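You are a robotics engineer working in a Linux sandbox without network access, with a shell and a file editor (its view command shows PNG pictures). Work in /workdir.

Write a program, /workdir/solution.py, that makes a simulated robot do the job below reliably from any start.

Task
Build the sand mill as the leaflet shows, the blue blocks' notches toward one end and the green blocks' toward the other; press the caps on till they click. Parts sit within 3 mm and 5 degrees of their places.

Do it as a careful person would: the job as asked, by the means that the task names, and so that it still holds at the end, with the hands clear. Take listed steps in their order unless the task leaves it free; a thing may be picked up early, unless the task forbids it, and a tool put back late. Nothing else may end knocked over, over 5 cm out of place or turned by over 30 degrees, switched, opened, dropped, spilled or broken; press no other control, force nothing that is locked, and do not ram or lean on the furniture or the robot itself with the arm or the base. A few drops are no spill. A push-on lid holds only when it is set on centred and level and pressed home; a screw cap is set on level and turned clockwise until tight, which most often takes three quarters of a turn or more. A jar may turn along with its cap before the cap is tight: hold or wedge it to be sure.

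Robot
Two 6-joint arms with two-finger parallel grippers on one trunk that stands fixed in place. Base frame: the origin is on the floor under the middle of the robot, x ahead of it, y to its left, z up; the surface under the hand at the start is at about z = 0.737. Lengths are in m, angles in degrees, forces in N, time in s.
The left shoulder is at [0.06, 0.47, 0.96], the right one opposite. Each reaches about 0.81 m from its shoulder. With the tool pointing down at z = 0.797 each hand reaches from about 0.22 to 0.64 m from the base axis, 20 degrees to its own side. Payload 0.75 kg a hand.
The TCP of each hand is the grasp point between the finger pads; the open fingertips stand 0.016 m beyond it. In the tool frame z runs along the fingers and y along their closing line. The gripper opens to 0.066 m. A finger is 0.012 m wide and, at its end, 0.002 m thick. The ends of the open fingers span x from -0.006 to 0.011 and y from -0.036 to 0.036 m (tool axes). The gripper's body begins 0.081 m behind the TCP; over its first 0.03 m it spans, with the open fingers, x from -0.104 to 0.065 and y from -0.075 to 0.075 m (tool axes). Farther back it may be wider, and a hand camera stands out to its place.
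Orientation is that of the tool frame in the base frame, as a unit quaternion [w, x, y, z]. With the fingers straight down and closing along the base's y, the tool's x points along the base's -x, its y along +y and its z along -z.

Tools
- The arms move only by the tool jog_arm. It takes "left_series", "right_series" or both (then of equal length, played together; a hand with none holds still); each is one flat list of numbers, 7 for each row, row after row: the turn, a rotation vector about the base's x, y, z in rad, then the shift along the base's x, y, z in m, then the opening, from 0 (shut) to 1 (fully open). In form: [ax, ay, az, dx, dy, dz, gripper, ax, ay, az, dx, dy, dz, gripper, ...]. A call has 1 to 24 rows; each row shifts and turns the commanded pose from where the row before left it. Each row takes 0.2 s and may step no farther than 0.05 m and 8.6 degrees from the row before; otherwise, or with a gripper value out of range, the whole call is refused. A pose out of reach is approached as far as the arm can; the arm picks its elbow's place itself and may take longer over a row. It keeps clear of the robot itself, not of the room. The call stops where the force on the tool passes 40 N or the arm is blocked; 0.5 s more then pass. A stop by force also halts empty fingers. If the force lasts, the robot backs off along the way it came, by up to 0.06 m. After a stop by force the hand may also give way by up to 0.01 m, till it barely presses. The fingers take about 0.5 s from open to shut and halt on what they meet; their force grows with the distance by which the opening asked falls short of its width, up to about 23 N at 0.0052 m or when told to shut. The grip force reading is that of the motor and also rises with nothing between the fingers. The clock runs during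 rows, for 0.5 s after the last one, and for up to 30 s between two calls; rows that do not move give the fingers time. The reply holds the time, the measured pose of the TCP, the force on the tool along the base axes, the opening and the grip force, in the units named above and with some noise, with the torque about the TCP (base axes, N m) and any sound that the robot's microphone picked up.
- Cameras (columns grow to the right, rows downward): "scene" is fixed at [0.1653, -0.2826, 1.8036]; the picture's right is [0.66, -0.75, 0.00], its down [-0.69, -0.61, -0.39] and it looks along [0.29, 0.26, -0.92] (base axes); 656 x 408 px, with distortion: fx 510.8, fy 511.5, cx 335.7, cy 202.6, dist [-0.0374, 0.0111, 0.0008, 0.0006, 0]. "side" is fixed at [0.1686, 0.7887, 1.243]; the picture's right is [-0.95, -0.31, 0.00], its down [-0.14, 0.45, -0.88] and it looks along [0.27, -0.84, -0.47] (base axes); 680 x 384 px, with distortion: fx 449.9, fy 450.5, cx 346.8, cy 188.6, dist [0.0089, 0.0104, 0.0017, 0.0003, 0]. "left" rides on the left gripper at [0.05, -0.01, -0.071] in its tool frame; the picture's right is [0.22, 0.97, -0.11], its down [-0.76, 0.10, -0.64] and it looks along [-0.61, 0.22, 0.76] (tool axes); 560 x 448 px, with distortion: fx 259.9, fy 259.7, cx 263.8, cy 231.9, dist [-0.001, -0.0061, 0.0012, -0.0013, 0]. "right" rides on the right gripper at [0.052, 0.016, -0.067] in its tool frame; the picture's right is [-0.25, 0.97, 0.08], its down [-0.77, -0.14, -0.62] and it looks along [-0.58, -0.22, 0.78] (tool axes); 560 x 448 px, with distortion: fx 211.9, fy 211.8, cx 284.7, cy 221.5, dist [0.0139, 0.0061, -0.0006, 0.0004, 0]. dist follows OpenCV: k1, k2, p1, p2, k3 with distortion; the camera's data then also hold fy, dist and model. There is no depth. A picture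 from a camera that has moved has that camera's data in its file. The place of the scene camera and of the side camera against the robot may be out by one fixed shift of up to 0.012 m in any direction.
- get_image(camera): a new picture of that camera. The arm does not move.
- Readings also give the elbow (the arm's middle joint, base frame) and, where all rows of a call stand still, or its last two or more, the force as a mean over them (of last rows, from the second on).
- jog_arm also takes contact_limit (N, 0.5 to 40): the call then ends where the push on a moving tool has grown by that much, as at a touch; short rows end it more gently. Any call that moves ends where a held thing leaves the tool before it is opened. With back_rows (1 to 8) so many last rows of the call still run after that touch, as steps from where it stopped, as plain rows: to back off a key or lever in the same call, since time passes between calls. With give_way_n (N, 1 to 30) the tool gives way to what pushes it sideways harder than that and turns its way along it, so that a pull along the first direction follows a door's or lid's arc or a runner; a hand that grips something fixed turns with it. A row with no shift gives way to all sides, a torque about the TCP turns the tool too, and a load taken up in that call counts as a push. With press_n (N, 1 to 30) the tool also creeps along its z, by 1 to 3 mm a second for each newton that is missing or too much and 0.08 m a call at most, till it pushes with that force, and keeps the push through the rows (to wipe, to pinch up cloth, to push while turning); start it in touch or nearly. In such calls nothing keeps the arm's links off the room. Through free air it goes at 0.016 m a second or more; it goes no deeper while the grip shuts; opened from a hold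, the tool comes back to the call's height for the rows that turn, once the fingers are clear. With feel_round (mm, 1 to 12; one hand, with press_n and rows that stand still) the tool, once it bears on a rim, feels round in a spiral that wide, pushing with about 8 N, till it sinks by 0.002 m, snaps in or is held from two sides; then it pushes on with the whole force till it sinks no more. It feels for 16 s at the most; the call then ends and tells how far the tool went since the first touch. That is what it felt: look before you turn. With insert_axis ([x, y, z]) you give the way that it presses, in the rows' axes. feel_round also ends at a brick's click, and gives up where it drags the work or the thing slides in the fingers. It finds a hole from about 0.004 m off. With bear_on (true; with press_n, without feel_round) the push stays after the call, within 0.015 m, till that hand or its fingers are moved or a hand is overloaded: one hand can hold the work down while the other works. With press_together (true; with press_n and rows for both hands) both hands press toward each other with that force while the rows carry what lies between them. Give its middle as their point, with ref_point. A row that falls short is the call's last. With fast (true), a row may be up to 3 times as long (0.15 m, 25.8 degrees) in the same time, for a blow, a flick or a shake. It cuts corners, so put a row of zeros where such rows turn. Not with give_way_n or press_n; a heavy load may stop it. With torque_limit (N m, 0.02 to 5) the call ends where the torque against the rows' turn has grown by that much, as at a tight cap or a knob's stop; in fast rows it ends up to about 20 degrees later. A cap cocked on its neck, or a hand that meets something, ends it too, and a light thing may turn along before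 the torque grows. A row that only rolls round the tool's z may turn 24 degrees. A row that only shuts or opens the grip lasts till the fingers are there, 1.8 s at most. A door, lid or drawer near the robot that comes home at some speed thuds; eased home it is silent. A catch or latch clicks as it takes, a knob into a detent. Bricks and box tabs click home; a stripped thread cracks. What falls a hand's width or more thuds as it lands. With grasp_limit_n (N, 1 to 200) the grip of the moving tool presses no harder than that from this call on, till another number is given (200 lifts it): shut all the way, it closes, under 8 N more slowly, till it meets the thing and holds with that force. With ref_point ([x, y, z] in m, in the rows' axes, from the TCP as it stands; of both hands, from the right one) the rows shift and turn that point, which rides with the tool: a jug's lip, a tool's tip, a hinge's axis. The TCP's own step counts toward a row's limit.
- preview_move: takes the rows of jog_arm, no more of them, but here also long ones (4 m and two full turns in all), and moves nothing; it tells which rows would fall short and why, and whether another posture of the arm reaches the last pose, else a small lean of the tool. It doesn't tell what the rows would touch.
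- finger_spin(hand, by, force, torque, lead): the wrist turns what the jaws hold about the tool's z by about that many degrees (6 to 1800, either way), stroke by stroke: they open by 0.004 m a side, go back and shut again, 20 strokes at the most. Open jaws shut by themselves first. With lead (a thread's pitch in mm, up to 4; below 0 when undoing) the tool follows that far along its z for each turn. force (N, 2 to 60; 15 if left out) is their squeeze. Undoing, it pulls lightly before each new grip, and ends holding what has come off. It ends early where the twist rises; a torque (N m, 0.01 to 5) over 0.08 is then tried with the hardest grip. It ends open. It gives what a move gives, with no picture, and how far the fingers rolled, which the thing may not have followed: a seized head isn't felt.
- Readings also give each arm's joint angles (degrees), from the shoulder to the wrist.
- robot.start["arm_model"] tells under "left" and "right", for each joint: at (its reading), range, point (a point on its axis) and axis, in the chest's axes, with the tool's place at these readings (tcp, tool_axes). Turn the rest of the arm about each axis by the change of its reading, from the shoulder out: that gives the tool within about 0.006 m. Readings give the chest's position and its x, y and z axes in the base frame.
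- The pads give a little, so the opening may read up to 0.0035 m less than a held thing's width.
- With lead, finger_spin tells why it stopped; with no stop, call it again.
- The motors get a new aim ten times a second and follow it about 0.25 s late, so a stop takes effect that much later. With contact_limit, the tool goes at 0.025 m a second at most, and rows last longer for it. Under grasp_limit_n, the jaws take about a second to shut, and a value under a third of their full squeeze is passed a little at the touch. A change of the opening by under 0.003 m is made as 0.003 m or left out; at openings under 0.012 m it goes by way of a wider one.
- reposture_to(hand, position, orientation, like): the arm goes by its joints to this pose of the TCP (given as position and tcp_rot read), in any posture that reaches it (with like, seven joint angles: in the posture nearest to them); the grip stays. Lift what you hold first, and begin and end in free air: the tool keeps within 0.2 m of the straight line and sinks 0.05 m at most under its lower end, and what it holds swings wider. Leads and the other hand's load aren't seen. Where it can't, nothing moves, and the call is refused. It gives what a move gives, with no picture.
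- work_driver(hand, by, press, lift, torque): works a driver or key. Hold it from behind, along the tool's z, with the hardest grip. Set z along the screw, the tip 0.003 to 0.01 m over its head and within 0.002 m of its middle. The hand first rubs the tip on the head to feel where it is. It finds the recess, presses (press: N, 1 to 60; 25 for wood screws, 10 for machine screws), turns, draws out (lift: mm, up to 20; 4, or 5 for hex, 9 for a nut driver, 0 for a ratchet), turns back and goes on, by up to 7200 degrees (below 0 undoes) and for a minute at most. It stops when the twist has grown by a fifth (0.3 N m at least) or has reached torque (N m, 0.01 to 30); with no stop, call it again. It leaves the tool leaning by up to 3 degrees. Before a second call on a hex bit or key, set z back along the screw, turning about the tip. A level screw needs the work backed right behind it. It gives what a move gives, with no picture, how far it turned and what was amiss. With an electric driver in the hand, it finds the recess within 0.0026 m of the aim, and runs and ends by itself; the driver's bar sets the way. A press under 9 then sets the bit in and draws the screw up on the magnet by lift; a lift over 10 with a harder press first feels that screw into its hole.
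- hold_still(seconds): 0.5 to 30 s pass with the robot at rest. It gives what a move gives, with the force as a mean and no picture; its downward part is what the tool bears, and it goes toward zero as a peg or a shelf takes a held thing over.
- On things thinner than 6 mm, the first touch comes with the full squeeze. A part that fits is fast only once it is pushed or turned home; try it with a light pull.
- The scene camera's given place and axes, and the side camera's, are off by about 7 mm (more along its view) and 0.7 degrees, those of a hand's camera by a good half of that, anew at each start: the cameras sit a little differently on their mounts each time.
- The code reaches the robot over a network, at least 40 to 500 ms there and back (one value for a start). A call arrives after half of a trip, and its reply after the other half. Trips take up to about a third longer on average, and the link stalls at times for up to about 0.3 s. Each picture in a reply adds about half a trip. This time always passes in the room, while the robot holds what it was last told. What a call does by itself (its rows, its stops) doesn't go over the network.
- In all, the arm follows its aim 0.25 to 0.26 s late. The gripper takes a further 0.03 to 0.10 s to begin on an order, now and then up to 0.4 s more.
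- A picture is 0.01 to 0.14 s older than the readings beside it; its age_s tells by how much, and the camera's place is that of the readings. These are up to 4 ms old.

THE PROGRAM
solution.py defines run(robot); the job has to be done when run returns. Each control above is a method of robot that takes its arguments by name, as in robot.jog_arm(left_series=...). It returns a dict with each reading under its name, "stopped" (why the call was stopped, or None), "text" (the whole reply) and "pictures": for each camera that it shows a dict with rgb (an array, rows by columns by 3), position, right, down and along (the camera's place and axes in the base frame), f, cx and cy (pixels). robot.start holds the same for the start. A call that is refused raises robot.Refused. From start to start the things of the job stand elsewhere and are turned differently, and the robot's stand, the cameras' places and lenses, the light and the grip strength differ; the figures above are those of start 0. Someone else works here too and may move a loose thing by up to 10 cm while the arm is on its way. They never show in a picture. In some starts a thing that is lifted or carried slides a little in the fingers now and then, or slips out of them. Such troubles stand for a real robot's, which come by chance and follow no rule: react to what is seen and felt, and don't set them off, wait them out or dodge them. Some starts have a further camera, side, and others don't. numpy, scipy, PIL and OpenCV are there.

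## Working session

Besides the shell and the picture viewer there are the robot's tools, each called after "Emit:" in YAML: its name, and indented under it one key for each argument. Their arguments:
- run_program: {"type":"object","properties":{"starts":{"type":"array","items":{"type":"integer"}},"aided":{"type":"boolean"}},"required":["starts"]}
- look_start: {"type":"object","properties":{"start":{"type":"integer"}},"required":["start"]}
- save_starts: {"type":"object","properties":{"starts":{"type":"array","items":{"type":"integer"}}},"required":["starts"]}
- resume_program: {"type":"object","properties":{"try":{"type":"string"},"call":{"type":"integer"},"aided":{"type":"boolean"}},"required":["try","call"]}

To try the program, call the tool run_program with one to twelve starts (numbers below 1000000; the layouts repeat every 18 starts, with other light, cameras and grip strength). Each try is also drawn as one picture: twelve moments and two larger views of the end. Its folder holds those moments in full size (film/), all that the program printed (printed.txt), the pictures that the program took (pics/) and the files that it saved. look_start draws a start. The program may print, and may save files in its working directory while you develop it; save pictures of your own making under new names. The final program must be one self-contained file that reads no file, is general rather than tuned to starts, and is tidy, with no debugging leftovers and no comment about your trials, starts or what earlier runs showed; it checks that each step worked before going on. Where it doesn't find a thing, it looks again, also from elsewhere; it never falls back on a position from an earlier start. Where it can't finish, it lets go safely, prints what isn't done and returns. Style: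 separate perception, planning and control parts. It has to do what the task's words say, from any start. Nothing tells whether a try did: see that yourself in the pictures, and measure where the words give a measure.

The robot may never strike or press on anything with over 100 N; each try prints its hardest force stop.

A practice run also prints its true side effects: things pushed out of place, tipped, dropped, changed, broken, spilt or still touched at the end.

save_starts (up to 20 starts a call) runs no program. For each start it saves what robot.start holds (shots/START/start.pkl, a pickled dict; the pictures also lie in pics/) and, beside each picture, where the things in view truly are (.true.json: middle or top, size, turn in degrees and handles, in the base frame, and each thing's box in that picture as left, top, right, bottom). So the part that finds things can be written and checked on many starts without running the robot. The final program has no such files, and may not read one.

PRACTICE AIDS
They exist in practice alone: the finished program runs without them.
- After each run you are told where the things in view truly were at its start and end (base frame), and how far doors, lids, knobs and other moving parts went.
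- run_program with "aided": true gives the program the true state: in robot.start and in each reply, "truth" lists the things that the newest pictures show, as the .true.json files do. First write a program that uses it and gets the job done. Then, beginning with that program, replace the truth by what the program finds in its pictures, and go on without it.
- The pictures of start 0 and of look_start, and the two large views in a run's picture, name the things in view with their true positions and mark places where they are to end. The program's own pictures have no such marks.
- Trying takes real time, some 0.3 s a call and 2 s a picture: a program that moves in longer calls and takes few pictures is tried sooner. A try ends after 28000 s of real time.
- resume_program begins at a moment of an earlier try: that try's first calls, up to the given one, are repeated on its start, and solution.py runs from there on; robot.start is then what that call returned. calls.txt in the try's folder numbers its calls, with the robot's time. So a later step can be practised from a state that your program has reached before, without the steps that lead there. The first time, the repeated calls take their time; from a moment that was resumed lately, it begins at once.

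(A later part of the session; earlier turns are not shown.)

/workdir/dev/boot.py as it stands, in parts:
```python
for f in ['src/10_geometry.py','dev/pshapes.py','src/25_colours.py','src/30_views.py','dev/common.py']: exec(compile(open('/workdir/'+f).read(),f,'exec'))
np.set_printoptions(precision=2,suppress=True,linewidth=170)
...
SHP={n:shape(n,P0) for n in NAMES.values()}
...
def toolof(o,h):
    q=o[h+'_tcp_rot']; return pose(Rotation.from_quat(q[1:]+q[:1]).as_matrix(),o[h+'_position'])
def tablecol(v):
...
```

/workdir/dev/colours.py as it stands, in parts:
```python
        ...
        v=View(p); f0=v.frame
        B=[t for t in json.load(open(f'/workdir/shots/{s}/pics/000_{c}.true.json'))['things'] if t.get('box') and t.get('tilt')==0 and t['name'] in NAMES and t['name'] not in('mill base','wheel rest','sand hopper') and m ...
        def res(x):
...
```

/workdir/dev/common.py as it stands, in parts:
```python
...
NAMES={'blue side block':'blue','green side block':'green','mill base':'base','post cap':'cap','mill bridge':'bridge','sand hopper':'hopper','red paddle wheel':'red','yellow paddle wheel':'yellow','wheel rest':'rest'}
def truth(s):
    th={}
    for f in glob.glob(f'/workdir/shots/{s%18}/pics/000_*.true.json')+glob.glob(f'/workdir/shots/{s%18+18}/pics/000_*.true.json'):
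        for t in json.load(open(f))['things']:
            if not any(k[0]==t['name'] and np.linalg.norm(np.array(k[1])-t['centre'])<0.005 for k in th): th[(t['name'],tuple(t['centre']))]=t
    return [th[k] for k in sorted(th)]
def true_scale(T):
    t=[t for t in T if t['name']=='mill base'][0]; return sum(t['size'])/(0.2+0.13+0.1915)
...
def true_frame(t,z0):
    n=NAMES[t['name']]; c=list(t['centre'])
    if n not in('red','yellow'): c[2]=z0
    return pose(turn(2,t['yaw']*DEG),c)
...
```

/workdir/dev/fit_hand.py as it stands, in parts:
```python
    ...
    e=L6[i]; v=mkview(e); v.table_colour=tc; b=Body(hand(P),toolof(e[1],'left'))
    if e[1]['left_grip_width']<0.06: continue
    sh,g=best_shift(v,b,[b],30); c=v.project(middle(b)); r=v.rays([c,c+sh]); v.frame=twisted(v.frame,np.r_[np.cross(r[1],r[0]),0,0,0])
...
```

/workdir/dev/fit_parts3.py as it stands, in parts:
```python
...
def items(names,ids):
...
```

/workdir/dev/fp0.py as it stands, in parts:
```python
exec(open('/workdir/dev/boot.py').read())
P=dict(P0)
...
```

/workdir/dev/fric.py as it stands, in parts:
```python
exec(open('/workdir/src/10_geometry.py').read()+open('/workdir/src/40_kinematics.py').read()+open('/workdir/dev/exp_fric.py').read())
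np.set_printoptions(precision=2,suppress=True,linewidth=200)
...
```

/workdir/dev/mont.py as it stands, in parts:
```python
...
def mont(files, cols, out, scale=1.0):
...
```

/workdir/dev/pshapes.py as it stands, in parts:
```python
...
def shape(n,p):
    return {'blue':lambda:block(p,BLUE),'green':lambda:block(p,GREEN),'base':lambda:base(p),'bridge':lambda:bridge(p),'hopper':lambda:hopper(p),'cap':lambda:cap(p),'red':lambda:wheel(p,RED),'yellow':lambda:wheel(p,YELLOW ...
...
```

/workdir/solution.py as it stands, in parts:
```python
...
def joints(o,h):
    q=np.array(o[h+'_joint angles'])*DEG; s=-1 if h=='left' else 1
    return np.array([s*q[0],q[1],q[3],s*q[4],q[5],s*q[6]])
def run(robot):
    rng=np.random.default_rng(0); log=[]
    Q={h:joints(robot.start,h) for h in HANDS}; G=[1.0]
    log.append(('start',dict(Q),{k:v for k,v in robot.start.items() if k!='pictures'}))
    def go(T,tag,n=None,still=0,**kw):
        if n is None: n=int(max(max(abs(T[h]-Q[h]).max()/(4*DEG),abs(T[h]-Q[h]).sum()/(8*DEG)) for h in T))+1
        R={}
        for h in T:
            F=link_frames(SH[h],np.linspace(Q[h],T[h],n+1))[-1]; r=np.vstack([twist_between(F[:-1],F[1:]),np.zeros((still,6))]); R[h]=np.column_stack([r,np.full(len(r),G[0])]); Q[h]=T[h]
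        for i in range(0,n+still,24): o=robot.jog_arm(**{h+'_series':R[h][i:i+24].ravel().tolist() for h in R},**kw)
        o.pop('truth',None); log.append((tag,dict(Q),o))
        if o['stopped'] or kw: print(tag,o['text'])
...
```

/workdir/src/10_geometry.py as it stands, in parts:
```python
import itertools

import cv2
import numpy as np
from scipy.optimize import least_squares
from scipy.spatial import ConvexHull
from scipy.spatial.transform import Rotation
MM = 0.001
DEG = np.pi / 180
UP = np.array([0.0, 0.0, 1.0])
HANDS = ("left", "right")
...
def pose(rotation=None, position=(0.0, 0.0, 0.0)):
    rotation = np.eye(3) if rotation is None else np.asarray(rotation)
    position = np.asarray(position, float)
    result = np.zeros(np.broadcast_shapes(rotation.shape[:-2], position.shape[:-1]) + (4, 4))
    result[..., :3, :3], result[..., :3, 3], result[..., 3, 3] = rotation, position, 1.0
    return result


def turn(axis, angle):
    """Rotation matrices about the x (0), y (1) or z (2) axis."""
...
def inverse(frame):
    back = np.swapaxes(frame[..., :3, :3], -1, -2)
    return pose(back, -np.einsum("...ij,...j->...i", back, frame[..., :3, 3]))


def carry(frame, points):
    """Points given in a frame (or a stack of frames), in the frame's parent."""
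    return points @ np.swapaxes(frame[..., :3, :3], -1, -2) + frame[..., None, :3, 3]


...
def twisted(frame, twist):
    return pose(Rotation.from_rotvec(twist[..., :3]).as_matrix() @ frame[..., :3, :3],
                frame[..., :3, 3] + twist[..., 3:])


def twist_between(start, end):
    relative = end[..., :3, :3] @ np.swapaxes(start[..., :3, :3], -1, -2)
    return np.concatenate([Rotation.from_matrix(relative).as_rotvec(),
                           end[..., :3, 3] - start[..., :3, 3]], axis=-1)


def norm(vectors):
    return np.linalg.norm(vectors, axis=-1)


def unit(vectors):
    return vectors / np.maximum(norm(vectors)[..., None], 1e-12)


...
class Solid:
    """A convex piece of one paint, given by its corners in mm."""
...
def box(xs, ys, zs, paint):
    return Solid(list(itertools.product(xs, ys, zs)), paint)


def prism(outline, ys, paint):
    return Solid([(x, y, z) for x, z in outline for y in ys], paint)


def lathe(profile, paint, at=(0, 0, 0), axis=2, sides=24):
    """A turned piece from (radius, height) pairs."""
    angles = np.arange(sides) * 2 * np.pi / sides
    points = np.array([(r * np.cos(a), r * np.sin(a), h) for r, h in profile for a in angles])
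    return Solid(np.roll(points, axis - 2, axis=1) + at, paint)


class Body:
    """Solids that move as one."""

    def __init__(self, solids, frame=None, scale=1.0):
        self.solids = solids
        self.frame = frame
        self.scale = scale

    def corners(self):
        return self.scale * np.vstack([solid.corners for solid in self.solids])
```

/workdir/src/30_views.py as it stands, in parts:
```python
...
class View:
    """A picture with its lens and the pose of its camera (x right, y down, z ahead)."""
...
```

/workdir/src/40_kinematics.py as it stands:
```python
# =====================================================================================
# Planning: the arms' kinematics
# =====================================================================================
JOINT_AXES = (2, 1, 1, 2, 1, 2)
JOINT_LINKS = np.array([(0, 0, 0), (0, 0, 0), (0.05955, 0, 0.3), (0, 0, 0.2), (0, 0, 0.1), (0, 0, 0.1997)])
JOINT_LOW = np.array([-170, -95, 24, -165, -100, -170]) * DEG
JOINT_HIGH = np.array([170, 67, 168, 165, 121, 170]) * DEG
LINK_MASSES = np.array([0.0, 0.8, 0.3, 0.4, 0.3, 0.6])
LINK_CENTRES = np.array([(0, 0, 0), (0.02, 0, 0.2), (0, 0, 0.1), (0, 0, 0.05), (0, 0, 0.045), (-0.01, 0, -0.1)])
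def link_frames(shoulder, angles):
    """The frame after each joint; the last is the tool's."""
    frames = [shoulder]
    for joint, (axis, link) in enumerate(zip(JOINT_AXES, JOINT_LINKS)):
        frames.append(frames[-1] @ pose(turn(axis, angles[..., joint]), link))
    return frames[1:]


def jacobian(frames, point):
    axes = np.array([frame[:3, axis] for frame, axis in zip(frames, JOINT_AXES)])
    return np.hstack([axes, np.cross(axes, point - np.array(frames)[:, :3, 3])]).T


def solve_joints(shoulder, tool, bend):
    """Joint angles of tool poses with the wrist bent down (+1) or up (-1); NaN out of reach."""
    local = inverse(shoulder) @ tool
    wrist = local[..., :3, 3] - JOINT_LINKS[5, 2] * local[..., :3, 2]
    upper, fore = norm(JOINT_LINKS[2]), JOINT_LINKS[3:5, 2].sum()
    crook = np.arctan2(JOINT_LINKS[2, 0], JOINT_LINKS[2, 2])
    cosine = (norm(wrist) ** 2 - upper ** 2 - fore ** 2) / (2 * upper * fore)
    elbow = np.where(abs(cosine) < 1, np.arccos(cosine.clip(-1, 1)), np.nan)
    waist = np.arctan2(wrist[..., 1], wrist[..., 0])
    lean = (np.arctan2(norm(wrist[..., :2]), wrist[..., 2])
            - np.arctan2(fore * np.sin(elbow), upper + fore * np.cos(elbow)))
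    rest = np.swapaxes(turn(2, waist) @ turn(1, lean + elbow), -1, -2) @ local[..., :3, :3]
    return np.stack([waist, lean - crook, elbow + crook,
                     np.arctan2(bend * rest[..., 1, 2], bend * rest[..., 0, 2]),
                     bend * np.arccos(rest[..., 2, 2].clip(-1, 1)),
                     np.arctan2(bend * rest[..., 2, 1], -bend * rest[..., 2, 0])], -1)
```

View /workdir/out/a.png

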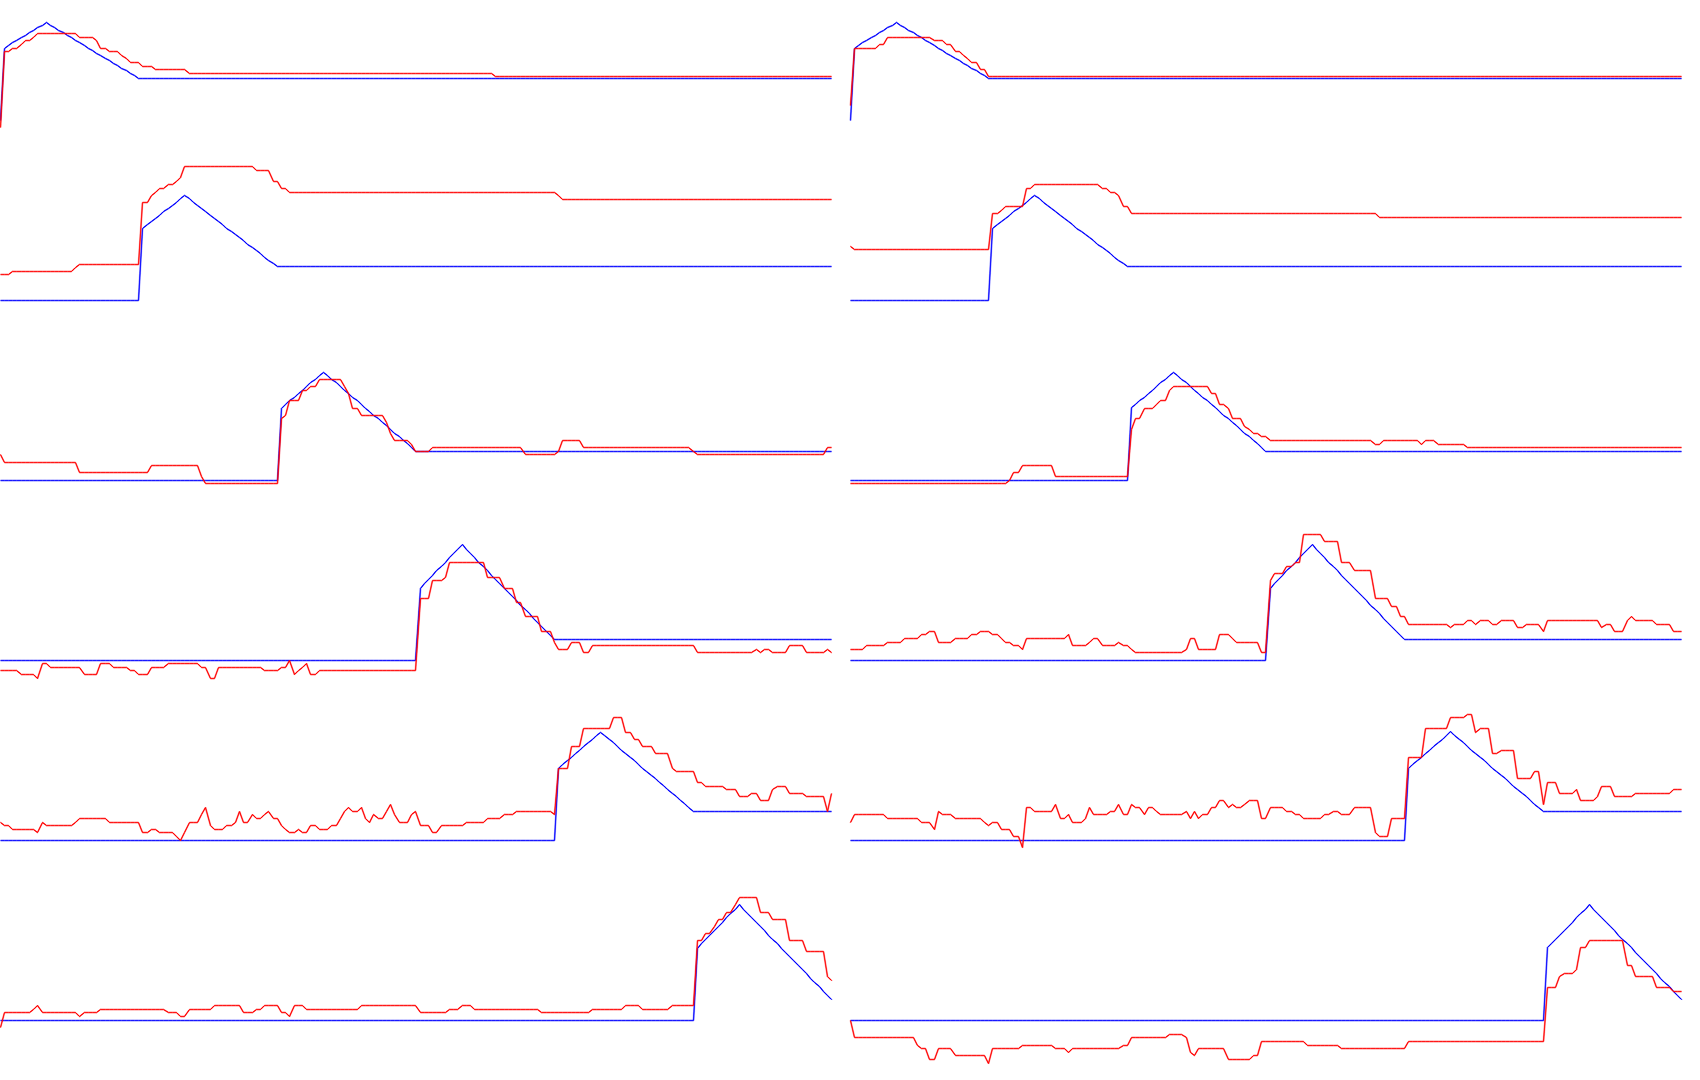

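```bash
cd /workdir && export OMP_NUM_THREADS=1 && cat > /tmp/a.py <<'E'
exec(open('/workdir/dev/boot.py').read())
C=dict(blue=(200,90,0),green=(0,150,0),base=(100,170,220),cap=(200,0,160),bridge=(120,120,120),hopper=(0,110,255),red=(0,0,220),yellow=(0,220,220),rest=(40,70,120))
ims=[]
def px(p): p=np.array(p); return np.stack([(0.6-p[...,1])*380,(0.8-p[...,0])*380],-1).astype(np.int32)
for s in range(18):
    T=truth(s); im=np.full((240,470,3),255,np.uint8); sc=true_scale(T)
    for y in(-.47,.47):
        for r in(.55,.7): cv2.circle(im,tuple(px([0.06,y]).tolist()),int(r*380),(210,210,210))
    for t in sorted(T,key=lambda t:t['name']!='wheel rest'):
        if t['name'] in NAMES:
            n=NAMES[t['name']]; b=Body(SHP[n],true_frame(t,0),sc); cv2.fillConvexPoly(im,cv2.convexHull(px(carry(b.frame,b.corners()))),C[n])
            if n in('blue','green'): cv2.circle(im,tuple(px(carry(b.frame,np.array([[0.04 if n=='blue' else -0.04,0,0]]))[0]).tolist()),2,(255,255,255),-1)
    cv2.rectangle(im,tuple(px([0.32-.065,-.1]).tolist()),tuple(px([0.32+.065,.1]).tolist()),(0,0,0)); cv2.putText(im,str(s),(5,20),0,0.6,(0,0,0)); im[-1]=0; im[:,-1]=0; ims.append(im)
mont(ims,4,'/workdir/out/a.png',1)
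E
python3 /tmp/a.py
```

```text
(no output)
```

View /workdir/out/a.png

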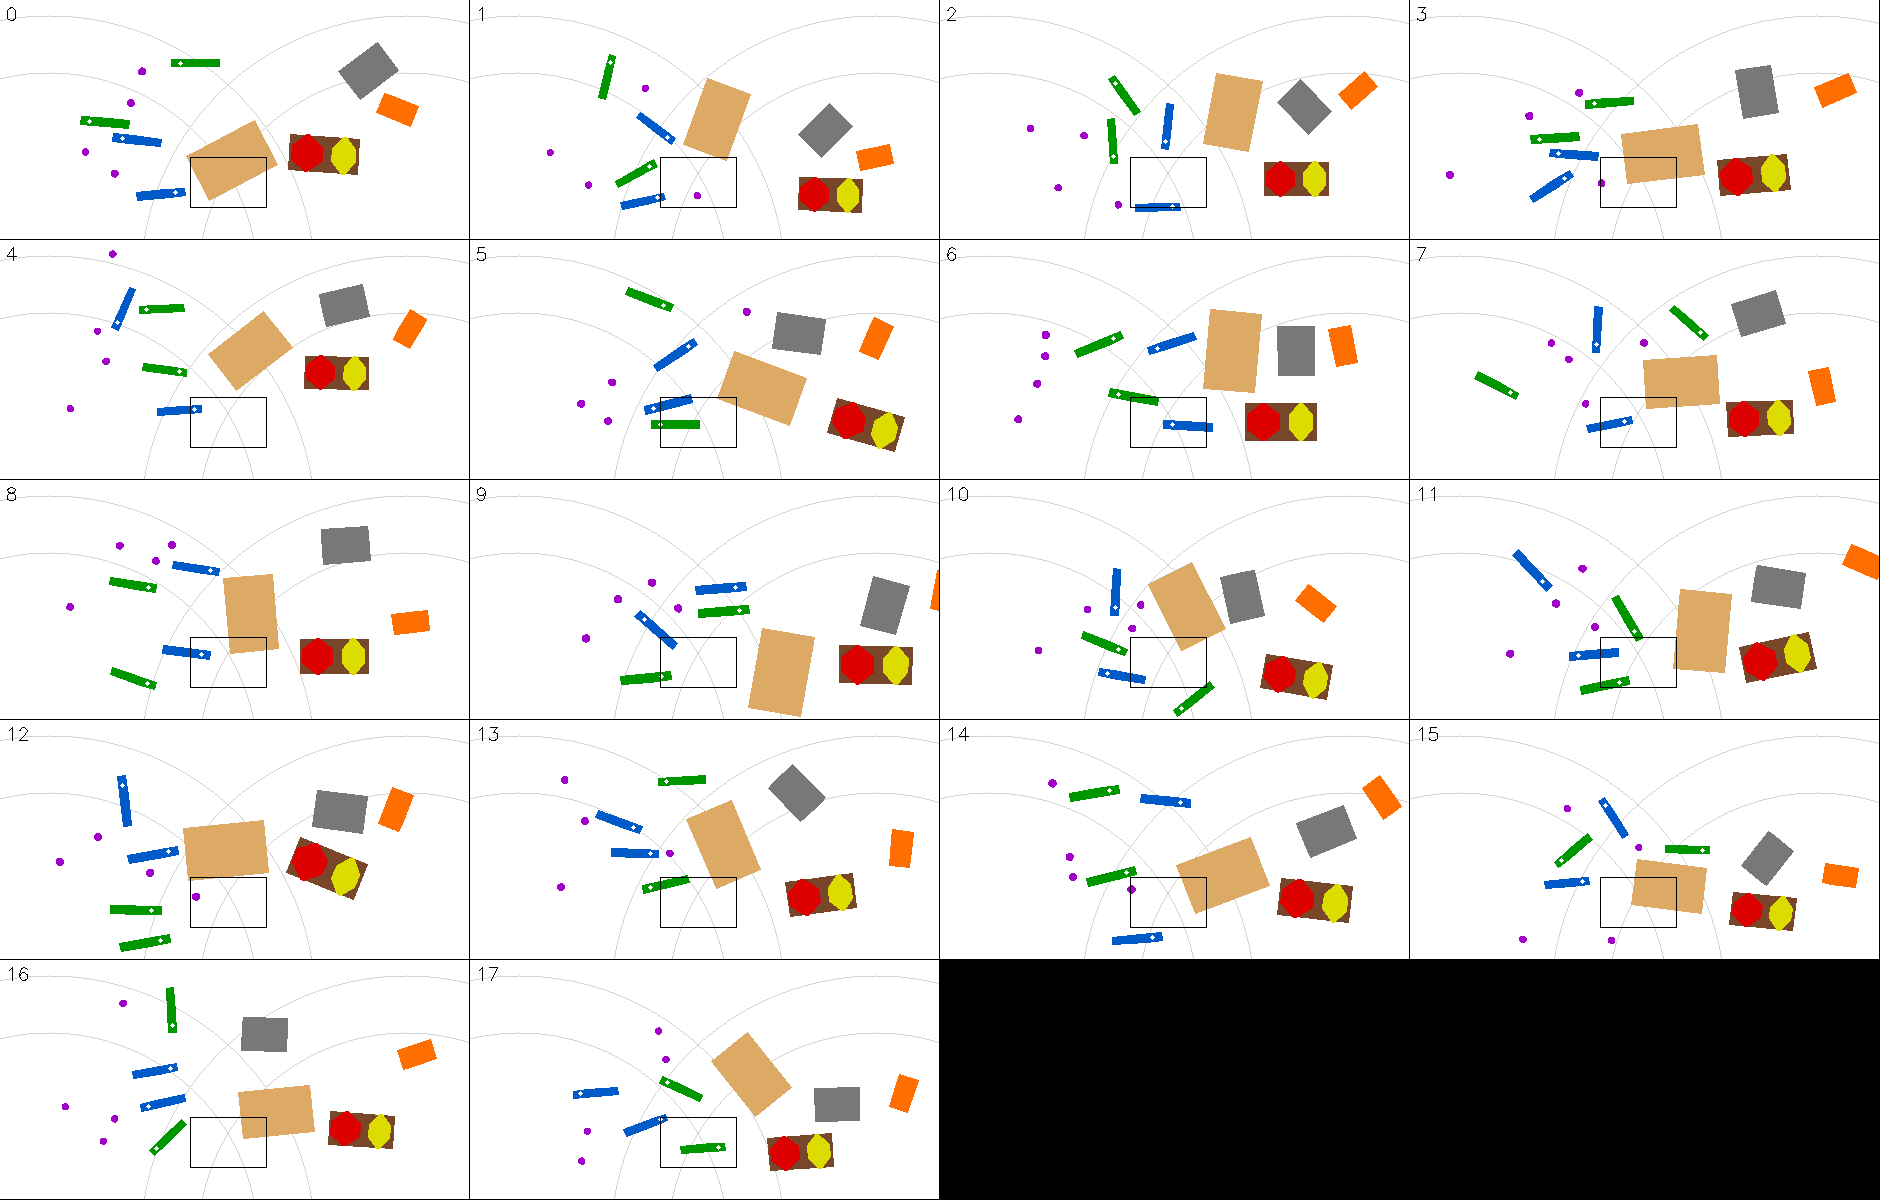

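```bash
cd /workdir && mkdir -p old && cp -r src old/src1 && sed -i "s#'src/#'old/src1/#g" dev/boot.py && python3 - <<'E'
s=open('src/10_geometry.py').read()
s=s[:s.index('class Body:')]
s=s.replace("import itertools\n","import functools\nimport itertools\n").replace("from scipy.optimize import least_squares\n","from scipy import ndimage\n")
s+='''class Shape:
    """Solids that make up one rigid thing."""

    CELL = 2 * MM
    RANGE = 50 * MM

    def __init__(self, solids, spacing=7 * MM):
        self.solids, self.spacing = solids, spacing
        self.corners = np.vstack([solid.corners for solid in solids])
        self.low, self.high = self.corners.min(0), self.corners.max(0)
        self.centre = (self.low + self.high) / 2

    @functools.cached_property
    def field(self):
        """A grid of the distances to the surface, negative inside, good up to RANGE."""
        ticks = [np.arange(low - self.RANGE, high + self.RANGE + self.CELL, self.CELL, dtype=np.float32)
                 for low, high in zip(self.low, self.high)]
        x, y, z = axes = np.meshgrid(*ticks, indexing="ij", sparse=True)
        field = np.full([len(tick) for tick in ticks], self.RANGE, np.float32)
        for solid in self.solids:
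            beyond = np.sqrt(sum(np.maximum(np.maximum(low - axis, axis - high), 0) ** 2
                                 for axis, low, high in zip(axes, solid.low.tolist(), solid.high.tolist())))
            faces = functools.reduce(np.maximum, (a * x + b * y + (c * z + d) for a, b, c, d in solid.planes.tolist()))
            field = np.minimum(field, np.where(faces > 0, np.maximum(faces, beyond), faces))
        return field

    def distance(self, points):
        cells = ((points - (self.low - self.RANGE)) / self.CELL + 0.5).astype(int)
        return self.field.take(np.ravel_multi_index(np.moveaxis(cells, -1, 0), self.field.shape, mode="clip"))

    @functools.cached_property
    def skin(self):
        """Points spread over the surface, corners and edges first."""
        edges = np.vstack([solid.edges for solid in self.solids])
        faces = np.argwhere(abs(self.field) <= self.CELL / 2) * self.CELL + self.low - self.RANGE
        points = np.vstack([self.corners, np.linspace(edges[:, 0], edges[:, 1], 30).reshape(-1, 3), faces])
        points = points[self.distance(points) > -self.CELL]
        return points[np.unique(np.floor(points / self.spacing), axis=0, return_index=True)[1]]


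class Numbers:
    """Numbers that a fit may change."""

    def __init__(self, *values):
        self.values = np.array(values, float)
        self.freedom = len(values)

    def nudge(self, step):
        self.values = self.values + step


class Posed:
    """Something with a pose that a fit may change."""

    freedom = 6

    def __init__(self, frame):
        self.frame = frame

    def nudge(self, step):
        self.frame = twisted(self.frame, step)


class Body(Posed):
    """A shape at a pose, in a size that it may share with others."""

    def __init__(self, shape, frame, size=Numbers(1.0)):
        super().__init__(frame)
        self.shape, self.size = shape, size

    @property
    def scale(self):
        return self.size.values[0]

    @property
    def middle(self):
        return self.place(self.shape.centre[None])[0]

    def place(self, points):
        return carry(self.frame, points * self.scale)

    def distance(self, points):
        return self.scale * self.shape.distance((points - self.frame[:3, 3]) @ (self.frame[:3, :3] / self.scale))
'''
open('src/10_geometry.py','w').write(s)
E
cat > src/20_shapes.py <<'E'


# =====================================================================================
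# Models: the parts of the kit at their nominal size, and the robot's hand (mm)
# =====================================================================================

BLUE, GREEN, PURPLE, RED, YELLOW, ORANGE, WHITE, WOOD, BROWN, BLACK, HOLE, TABLE, OTHER = range(13)
SIGNS = (-1, 1)
POST_X, POST_Y, POST_TOP = 46, 36, 191.5
PLATE_TOP, BLUE_HEIGHT, GREEN_HEIGHT, BRIDGE_HEIGHT = 10, 52, 78, 36
NOTCH_X, NOTCH_DEPTH, AXLE_RADIUS, SPIGOT = 16, 12, 4, 10
POSTS = [(a * POST_X, b * POST_Y) for a in SIGNS for b in SIGNS]


def hole(x, y, height):
    return lathe([(5.6, -0.02), (5.6, height + 0.02)], HOLE, (x, y, 0))


def base_shape():
    post = [(5, PLATE_TOP), (5, POST_TOP - 2.5), (3.6, POST_TOP)]
    return Shape([box((-100, 100), (-65, 65), (0, PLATE_TOP), WOOD)]
                 + [lathe(post, WOOD, (x, y, 0), sides=16) for x, y in POSTS], 10 * MM)


def block_shape(height, paint):
    solids = [box((NOTCH_X - 4.6, NOTCH_X + 4.6), (-10, 10), (0, height - NOTCH_DEPTH), paint)]
    for sign in SIGNS:
        end, wall, mouth = sign * 62.5, NOTCH_X + sign * 4.6, NOTCH_X + sign * 7.6
        solids.append(prism([(end, 0), (end, height), (mouth, height), (wall, height - 3), (wall, 0)], (-10, 10), paint))
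        solids.append(hole(sign * POST_X, 0, height))
    return Shape(solids)


def wheel_shape(radius, paint):
    solids = [lathe([(radius - 2, -14), (radius - 2, 14)], OTHER, axis=1)]
    for sign in SIGNS:
        solids += [lathe([(radius, sign * 14), (radius, sign * 18)], paint, axis=1, sides=48),
                   lathe([(9.2, sign * 18), (5.2, sign * 25)], WOOD, axis=1, sides=16),
                   lathe([(AXLE_RADIUS, sign * 25), (AXLE_RADIUS, sign * 48)], WOOD, axis=1, sides=16)]
    return Shape(solids)


def bridge_shape():
    solids = [hole(x, y, BRIDGE_HEIGHT) for x, y in POSTS]
    for sign in SIGNS:
        solids += [box((-62.5, 62.5), (sign * 26, sign * 46), (0, BRIDGE_HEIGHT), WHITE),
                   box((sign * 16, sign * 28), (-26, 26), (BRIDGE_HEIGHT - 10, BRIDGE_HEIGHT), WHITE)]
    return Shape(solids)


def hopper_shape():
    solids = [box((-14, 14), (-24, 24), (0, SPIGOT), ORANGE)]
    rims = [(x - 4 * inner, 27.5 - 3 * inner, z) for x, z in ((21, SPIGOT), (48, 56.3)) for inner in (0, 1)]
    for sign in SIGNS:
        solids += [Solid([(either * x, sign * y, z) for x, y, z in rims for either in SIGNS], ORANGE),
                   Solid([(sign * x, either * y, z) for x, y, z in rims for either in SIGNS], ORANGE)]
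    return Shape(solids)


def cap_shape():
    return Shape([lathe([(9, 0), (9, 12.5), (7, 16.3), (3.5, 18.2)], PURPLE)], 5 * MM)


def rest_shape():
    solids = [box((-90, 90), (-46, 46), (0, 8), BROWN)]
    for x, sign in itertools.product((-46, 50), SIGNS):
        ys = (sign * 30, sign * 42)
        solids += [box((x - 16, x - 4.6), ys, (8, 58), BROWN), box((x - 4.6, x + 4.6), ys, (8, 48), BROWN),
                   box((x + 4.6, x + 16), ys, (8, 58), BROWN)]
    return Shape(solids)


def finger_shape(sign):
    """In the tool's frame, when shut."""
    def piece(outline, outer, paint):
        return Solid([(x, sign * y, z) for x, z in outline for y in (0.1 * (15 - z), outer(z))], paint)

    return Shape([
        piece([(7.8, 16.05), (-1.9, 16.05), (18.3, -36), (-20.8, -36)], lambda z: 2.47 + 0.433 * (15 - z), BLACK),
        piece([(18, -36), (26, -46), (26, -54), (17, -81), (-22, -81), (-28, -52), (-21, -36)],
              lambda z: 24.6 if z > -40 else 28, OTHER)], 5 * MM)


FINGERS = [finger_shape(sign) for sign in SIGNS]
PALM = Shape([
    Solid([(a * x, b * y, z) for x, y, z in ((19, 75, -81), (22, 75, -103), (24, 25, -81), (31, 25, -103))
           for a in SIGNS for b in SIGNS], OTHER),
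    prism([(-93, -96), (-105, -116), (-66, -138), (-54, -116)], (-23, 23), OTHER),
    box((-66, -20), (-16, 16), (-132, -113), OTHER),
    box((-32, 32), (-32, 32), (-220, -103), OTHER)], 9 * MM)
CAMERA = Shape([box((-10, 10), (-10, 10), (-17, 2), OTHER)])
FOREARM = Shape([box((-28, 28), (-34, 34), (-30, 320), OTHER)], 25 * MM)
UPPER_ARM = Shape([prism([(-30, 0), (30, 0), (-30, 320), (80, 320)], (-36, 36), OTHER)], 40 * MM)
PINCH = np.array([3, 0, 10]) * MM
E
cat >> src/40_kinematics.py <<'E'


def weight_torques(frames):
    """What each joint bears of the arm's own weight, in N m."""
    centres = [carry(frame, centre[None])[..., 0, :] for frame, centre in zip(frames, LINK_CENTRES)]
    torques = []
    for joint, (frame, axis) in enumerate(zip(frames, JOINT_AXES)):
        moment = sum(mass * (centre - frame[..., :3, 3]) for mass, centre in zip(LINK_MASSES[joint:], centres[joint:]))
        torques.append(np.sum(np.cross(moment, -9.81 * UP) * frame[..., :3, axis], -1))
    return np.stack(torques, -1)


class Arm:
    """What is known of an arm: its readings, how far they are out, and what it holds."""

    ERROR_SPREADS = np.repeat([1 * DEG, 4 * MM, 1.2 * DEG, 2.5 * DEG, 0.3 * DEG, 1.5 * MM], 3)

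    def __init__(self, name, start):
        self.name = name
        self.side = 1 if name == "left" else -1
        self.shoulder = pose(None, (0.06, 0.47 * self.side, 0.96))
        self.errors = Numbers(*np.zeros(18))    # of the shoulder's pose, the joints' zeros, the tool's pose
        self.slack = np.zeros(6)                # what the last look found beyond these errors
        self.mount = inverse(self.read(start)) @ View(start["pictures"][name]).frame
        self.load = self.hold = None            # the part in the fingers and its pose in the tool's frame

    def read(self, reply):
        """Take in a reply's readings; returns the tool's pose as read."""
        read = np.array(reply[self.name + "_joint angles"])[[0, 1, 3, 4, 5, 6]] * DEG
        angles = read * (-self.side, 1, 1, -self.side, 1, -self.side)
        frames = link_frames(self.shoulder, angles)
        position = np.array(reply[self.name + "_position"])
        self.angles = angles + np.linalg.pinv(jacobian(frames, position)[3:]) @ (position - frames[-1][:3, 3])
        self.opening = reply[self.name + "_grip_width"]
        return pose(Rotation.from_quat(np.roll(reply[self.name + "_tcp_rot"], -1)).as_matrix(), position)

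    def frames(self, angles):
        shoulder, zeros, tool = self.errors.values.reshape(3, 6)
        frames = link_frames(twisted(self.shoulder, shoulder), angles + zeros)
        return frames[:-1] + [twisted(frames[-1] @ twisted(pose(), tool), self.slack)]

    def tool(self, angles=None):
        return self.frames(self.angles if angles is None else angles)[-1]

    def solve(self, tools):
        """The joints' readings at which the tool truly has these poses; NaN where it can't."""
        shoulder, zeros, tool = self.errors.values.reshape(3, 6)
        flanges = twisted(tools, -self.slack) @ inverse(twisted(pose(), tool))
        angles = solve_joints(twisted(self.shoulder, shoulder), flanges) - zeros
        return np.where(np.all((angles > JOINT_LOW) & (angles < JOINT_HIGH), -1, keepdims=True), angles, np.nan)

    def hand_pieces(self, tools, opening):
        fingers = [(shape, tools @ pose(None, (0, sign * opening / 2, 0))) for shape, sign in zip(FINGERS, SIGNS)]
        return fingers + [(PALM, tools), (CAMERA, tools @ self.mount)]

    def pieces(self, angles, opening):
        """Each shape of the arm with its poses at these angles."""
        frames = self.frames(angles)
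        return self.hand_pieces(frames[-1], opening) + [(FOREARM, frames[2]), (UPPER_ARM, frames[1])]

    def bodies(self, angles=None):
        return [Body(*piece) for piece in self.pieces(self.angles if angles is None else angles, self.opening)]

    def aim_camera(self, eyes, target, rolls):
        """Tool poses that put the camera at the eyes and show the target clear above the fingers."""
        ahead = unit(target - eyes)
        across = unit(np.cross(UP, target - self.shoulder[:3, 3]))
        across = unit(np.cross(UP, ahead) + 0.1 * across)
        down = unit(np.cross(ahead, across))
        axes = np.stack([np.cross(down, ahead), down, ahead], -1) @ turn(2, rolls) @ turn(0, -20 * DEG)
        return pose(axes, eyes) @ inverse(self.mount)
E
python3 - <<'E'
s=open('/workdir/src/40_kinematics.py').read()
s=s.replace('def solve_joints(shoulder, tool, bend):','def solve_joints(shoulder, tool):').replace('with the wrist bent down (+1) or up (-1)','with the elbow up and the wrist bent forward').replace('-bend * ','-').replace('bend * ','').replace('-165, -100, -170','-170, 12, -170').replace('168, 165, 121','170, 170, 122').replace("Planning: the arms' kinematics","Models: the arms")
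open('/workdir/src/40_kinematics.py','w').write(s)
E
cat > src/60_control.py <<'E'


# =====================================================================================
# Control: driving soft joints that sag and stick
# =====================================================================================

class Setback(Exception):
    """A step didn't work out; the scene has to be looked at again."""


class Drive:
    """Moves one arm so that its readings follow given joint angles."""

    FULL_OPENING = 0.066
    SAG = np.array([0.0, 0.17, 0.11, 0.6, 0.35, 0.0]) * DEG            # per N m
    PLAY = np.array([0.2, 0.27, 0.38, 0.12, 0.08, 0.2]) * DEG          # by which a joint trails its aim
    PLAY_UNDER_LOAD = np.array([0.0, 0.05, 0.0, 0.0, 0.0, 0.0]) * DEG  # per N m

    def __init__(self, robot, arm):
        self.robot, self.arm = robot, arm
        self.command = None
        self.opening = self.FULL_OPENING
        self.trims = np.zeros((2, 6))    # learnt additions to the aim, going back and going forth
        self.heard = ""

    def _aims(self, path, leans):
        """The poses to command, with each joint leaning from -1 to 1 against its friction."""
        torques = weight_torques(link_frames(self.arm.shoulder, path))
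        play = self.PLAY + self.PLAY_UNDER_LOAD * abs(torques)
        trims = self.trims.mean(0) + leans * np.diff(self.trims, axis=0) / 2
        return link_frames(self.arm.shoulder, path - self.SAG * torques + leans * play + trims)[-1]

    def _take_command(self):
        """Rows are relative, so the commanded pose has to be set outright once."""
        self.command = self._aims(self.arm.angles[None], 0)[0]
        self.arm.read(self.robot.reposture_to(
            hand=self.arm.name, position=self.command[:3, 3].tolist(),
            orientation=np.roll(Rotation.from_matrix(self.command[:3, :3]).as_quat(), 1).tolist()))

    def _send(self, aims, **options):
        for first in range(0, len(aims), 24):
            poses = np.concatenate([[self.command], aims[first:first + 24]])
            rows = np.column_stack([twist_between(poses[:-1], poses[1:]).round(7),
                                    np.full(len(poses) - 1, self.opening / self.FULL_OPENING)])
            reply = self.robot.jog_arm(**{self.arm.name + "_series": rows.ravel().tolist()}, **options)
            read = self.arm.read(reply)
            self.command = poses[-1]
            self.heard += reply["text"]
            if reply["stopped"] or "out of reach" in reply["text"]:
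                self.command = read
                raise Setback(f"the {self.arm.name} arm stopped short: {reply['stopped'] or 'out of reach'}")

    def follow(self, waypoints, step=40 * MM, learn=0.0):
        """Go through joint angles, the tool by at most a step in each row."""
        if self.command is None:
            self._take_command()
        path = [self.arm.angles]
        for waypoint in waypoints:
            tools = self.arm.tool(np.linspace(path[-1], waypoint, 9))
            twists = 8 * twist_between(tools[:-1], tools[1:])
            rows = max(norm(twists[:, 3:]).max() / step, norm(twists[:, :3]).max() / min(5.5 * DEG, 8 * step),
                       abs(waypoint - path[-1]).max() / (8 * DEG))
            path.extend(np.linspace(path[-1], waypoint, int(rows) + 2)[1:])
        leans = [np.zeros(6)]
        for change in np.diff(path, axis=0):
            leans.append((leans[-1] + change / (0.05 * DEG)).clip(-1, 1))
        leans[0] = leans[1]
        aims = self._aims(np.array(path), np.array(leans))
        self._send(np.concatenate([aims, aims[-1:]]) if step > 10 * MM else aims)
        shares = np.array([1 - leans[-1], 1 + leans[-1]]) / 2
        self.trims += learn * (0.25 + 0.75 * shares) * (path[-1] - self.arm.angles).clip(-0.5 * DEG, 0.5 * DEG)

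    def settle(self, target, point, tolerances, tries=10):
        """Nudge the tool till its turn, and its shift at a point, are within tolerances of a pose."""
        for _ in range(tries):
            miss = miss_at(self.arm.tool(), target, point) / tolerances
            if norm(miss) < 1:
                return True
            effects = jacobian(self.arm.frames(self.arm.angles), point) / tolerances[:, None]
            self.follow([self.arm.angles + fewest_joints(effects, miss)], 5 * MM, learn=0.35)
        return False

    def grip(self, opening):
        self.opening = min(opening, self.FULL_OPENING)
        self._send(np.array([self.command] * 3))


def miss_at(frame, target, point):
    """The twist that takes a frame to its target, with the shift as it is at a point near the target."""
    twist = twist_between(frame, target)
    twist[3:] += np.cross(twist[:3], point - target[:3, 3])
    return twist


def fewest_joints(effects, miss):
    """Joint steps that undo a miss. No heavy joint moves without need, since each move scatters."""
    best, least = None, np.inf
    for heavy in itertools.product((0, 1), repeat=3):
        moved = effects * (heavy + (1, 1, 1))
        step = np.linalg.solve(moved.T @ moved + np.eye(6) / (3 * DEG) ** 2, moved.T @ miss)
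        left = np.sum((miss - moved @ step) ** 2) + np.sum((moved * 0.1 * DEG) ** 2)
        if left < least:
            best, least = step, left
    return best
E
cat > dev/hooks.py <<'E'


# ---- development recorder ----
import pickle as _pk, time as _time, traceback as _tb
class _Rec:
    def __init__(s, robot):
        s.r=robot; s.start=robot.start; s.Refused=robot.Refused; s.log=[]; s.n=0; s.clock=0
    def __getattr__(s, name):
        def call(**kw):
            try: o=getattr(s.r,name)(**kw)
            except s.Refused as e:
                s.log.append((name,kw,str(e))); print('REFUSED',name,e); raise
            s.n+=1; s.clock=o.get('clock',s.clock)
            k=dict(o)
            if 'pictures' in o: k['pictures']={c:{**p,'rgb':None} for c,p in o['pictures'].items()}
            s.log.append((name,kw,k))
            if name!='get_image':
                odd=[l for l in o['text'].split('\n') if l and not l.startswith(('clock','left_','right_','chest','left joints','right joints','hardest','stops so far'))]
                if odd: print('   ##',s.n,odd)
            return o
        return call
_run=run
def run(robot):
    global REC
    REC=_Rec(robot)
    try: _run(REC)
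    except Exception: _tb.print_exc(file=__import__('sys').stdout)
    finally:
        if not hasattr(robot,'replay'): _pk.dump((robot.start,REC.log,BUILD),open('rec.pkl','wb'))
        print('cpu',round(_time.process_time()),'pics',sum(l[0]=='get_image' for l in REC.log))
E
cat > dev/build.py <<'E'
import sys,glob,time,os
# build.py [final] [extra files...]
a=sys.argv[1:]; s=''.join(open(f).read() for f in sorted(glob.glob('/workdir/src/*.py')))
if a[:1]!=['final']:
    tag=time.strftime('%d%H%M%S'); s+=''.join(open('/workdir/dev/'+f+'.py').read() for f in a+['hooks'])+f'BUILD="{tag}"\n'
    os.makedirs('/workdir/old/builds',exist_ok=True); open(f'/workdir/old/builds/{tag}.py','w').write(s)
open('/workdir/solution.py','w').write(s); compile(s,'solution.py','exec'); print(len(s.splitlines()),'lines')
E
cat > dev/exp_survey.py <<'E'

LOOKOUTS = np.array([
    # the camera's x and y, those of what it looks at, its roll; y toward the arm's own side
    (0.36, 0.22, 0.42, 0.00, 0), (0.27, 0.20, 0.50, 0.02, -35), (0.45, 0.26, 0.36, 0.04, 35),
    (0.44, 0.28, 0.58, 0.12, 20), (0.40, 0.42, 0.56, 0.44, -20), (0.33, 0.44, 0.38, 0.30, 0)])
def lookout(arm,k):
    x,y,tx,ty,roll=LOOKOUTS[k]
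    return arm.solve(arm.aim_camera(np.array([x,y*arm.side,1.08]),np.array([tx,ty*arm.side,0.76]),roll*DEG*arm.side))
def run(robot):
    np.set_printoptions(precision=2,suppress=True,linewidth=170); U=np.r_[[1/DEG]*3,[1000]*3]
    arms=[Arm(h,robot.start) for h in HANDS]; D=[Drive(robot,a) for a in arms]
    park=lambda a:np.array([-10*a.side,-20,100,0,85,0])*DEG
    for d in D: d.follow([park(d.arm)])
    for c in robot.start['pictures']:
        if c not in HANDS: robot.get_image(camera=c)
    for d in D:
        a=d.arm
        for k in range(6):
            q=lookout(a,k)
            if np.isnan(q).any(): print('skip',k); continue
            d.follow([q],learn=0.2); robot.get_image(camera=a.name)
            if k in(0,3):
                n=robot.n; T=a.tool(q); ok=d.settle(T,T[:3,3]-0.05*UP,np.array([.8*DEG,.8*DEG,.5*DEG,.6*MM,.6*MM,2*MM]),15); print(robot.n-n,end=' ')
        for g in(0.044,0.022): d.grip(g); robot.get_image(camera=a.name)
        d.opening=0.066; d.follow([park(a)])
E
python3 dev/build.py exp_survey && export OMP_NUM_THREADS=1 && cat > /tmp/a.py <<'E'
exec(open('/workdir/solution.py').read()); import pickle
np.set_printoptions(precision=3,suppress=True,linewidth=170)
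Q=[];S=[];Z=[]
for s in range(56):
    d=pickle.load(open(f'/workdir/shots/{s}/start.pkl','rb')); S.append(np.r_[d['left_position'],d['right_position'],d['chest position']])
    for h in HANDS:
        a=Arm(h,d); q=np.array([lookout(a,k) for k in range(6)]); Z.append(a.tool(q)[:,:3,3]*(1,a.side,1)); Q.append(q/DEG*(-a.side,1,1,-a.side,1,-a.side))
print(np.min(S,0),np.max(S,0)); print(np.nanmin(Q,0).round(),np.nanmax(Q,0).round(),np.isnan(Q).mean(0)[:,0],np.nanmin(Z,0))
E
python3 /tmp/a.py
```

```text
874 lines
[ 0.261  0.002  0.96   0.26  -0.471  0.958 -0.    -0.     0.96 ] [ 0.443  0.34   1.087  0.442 -0.034  1.091  0.     0.     0.96 ]
[[  38.    5.   82.    4.   63.  -57.]
 [  41.  -11.  104.   -0.   43.   10.]
 [  27.    5.   83.   15.   64. -138.]
 [  28.   10.   75.   -8.   61.  -57.]
 [   0.   -2.   93.   -3.   64.    5.]
 [   8.  -14.  108.    1.   73.  -76.]] [[  43.   12.   91.   19.   77.  -44.]
 [  47.   -5.  112.   19.   59.   27.]
 [  31.   11.   94.   28.   81. -121.]
 [  33.   17.   86.    8.   75.  -44.]
 [   6.    4.  101.   11.   77.   17.]
 [  15.   -7.  114.   14.   84.  -62.]] [0. 0. 0. 0. 0. 0.] [[0.367 0.143 1.022]
 [0.327 0.156 1.028]
 [0.4   0.19  1.019]
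 [0.466 0.214 1.017]
 [0.451 0.423 1.013]
 [0.34  0.375 1.011]]
```

```bash
cd /workdir && sed -i 's/    for d in D: d.follow(\[park(d.arm)\])/    for d in D: d.follow([d.arm.angles-np.array([0,8,0,0,0,0])*DEG,park(d.arm)])/' dev/exp_survey.py && python3 dev/build.py exp_survey
```

```text
874 lines
```

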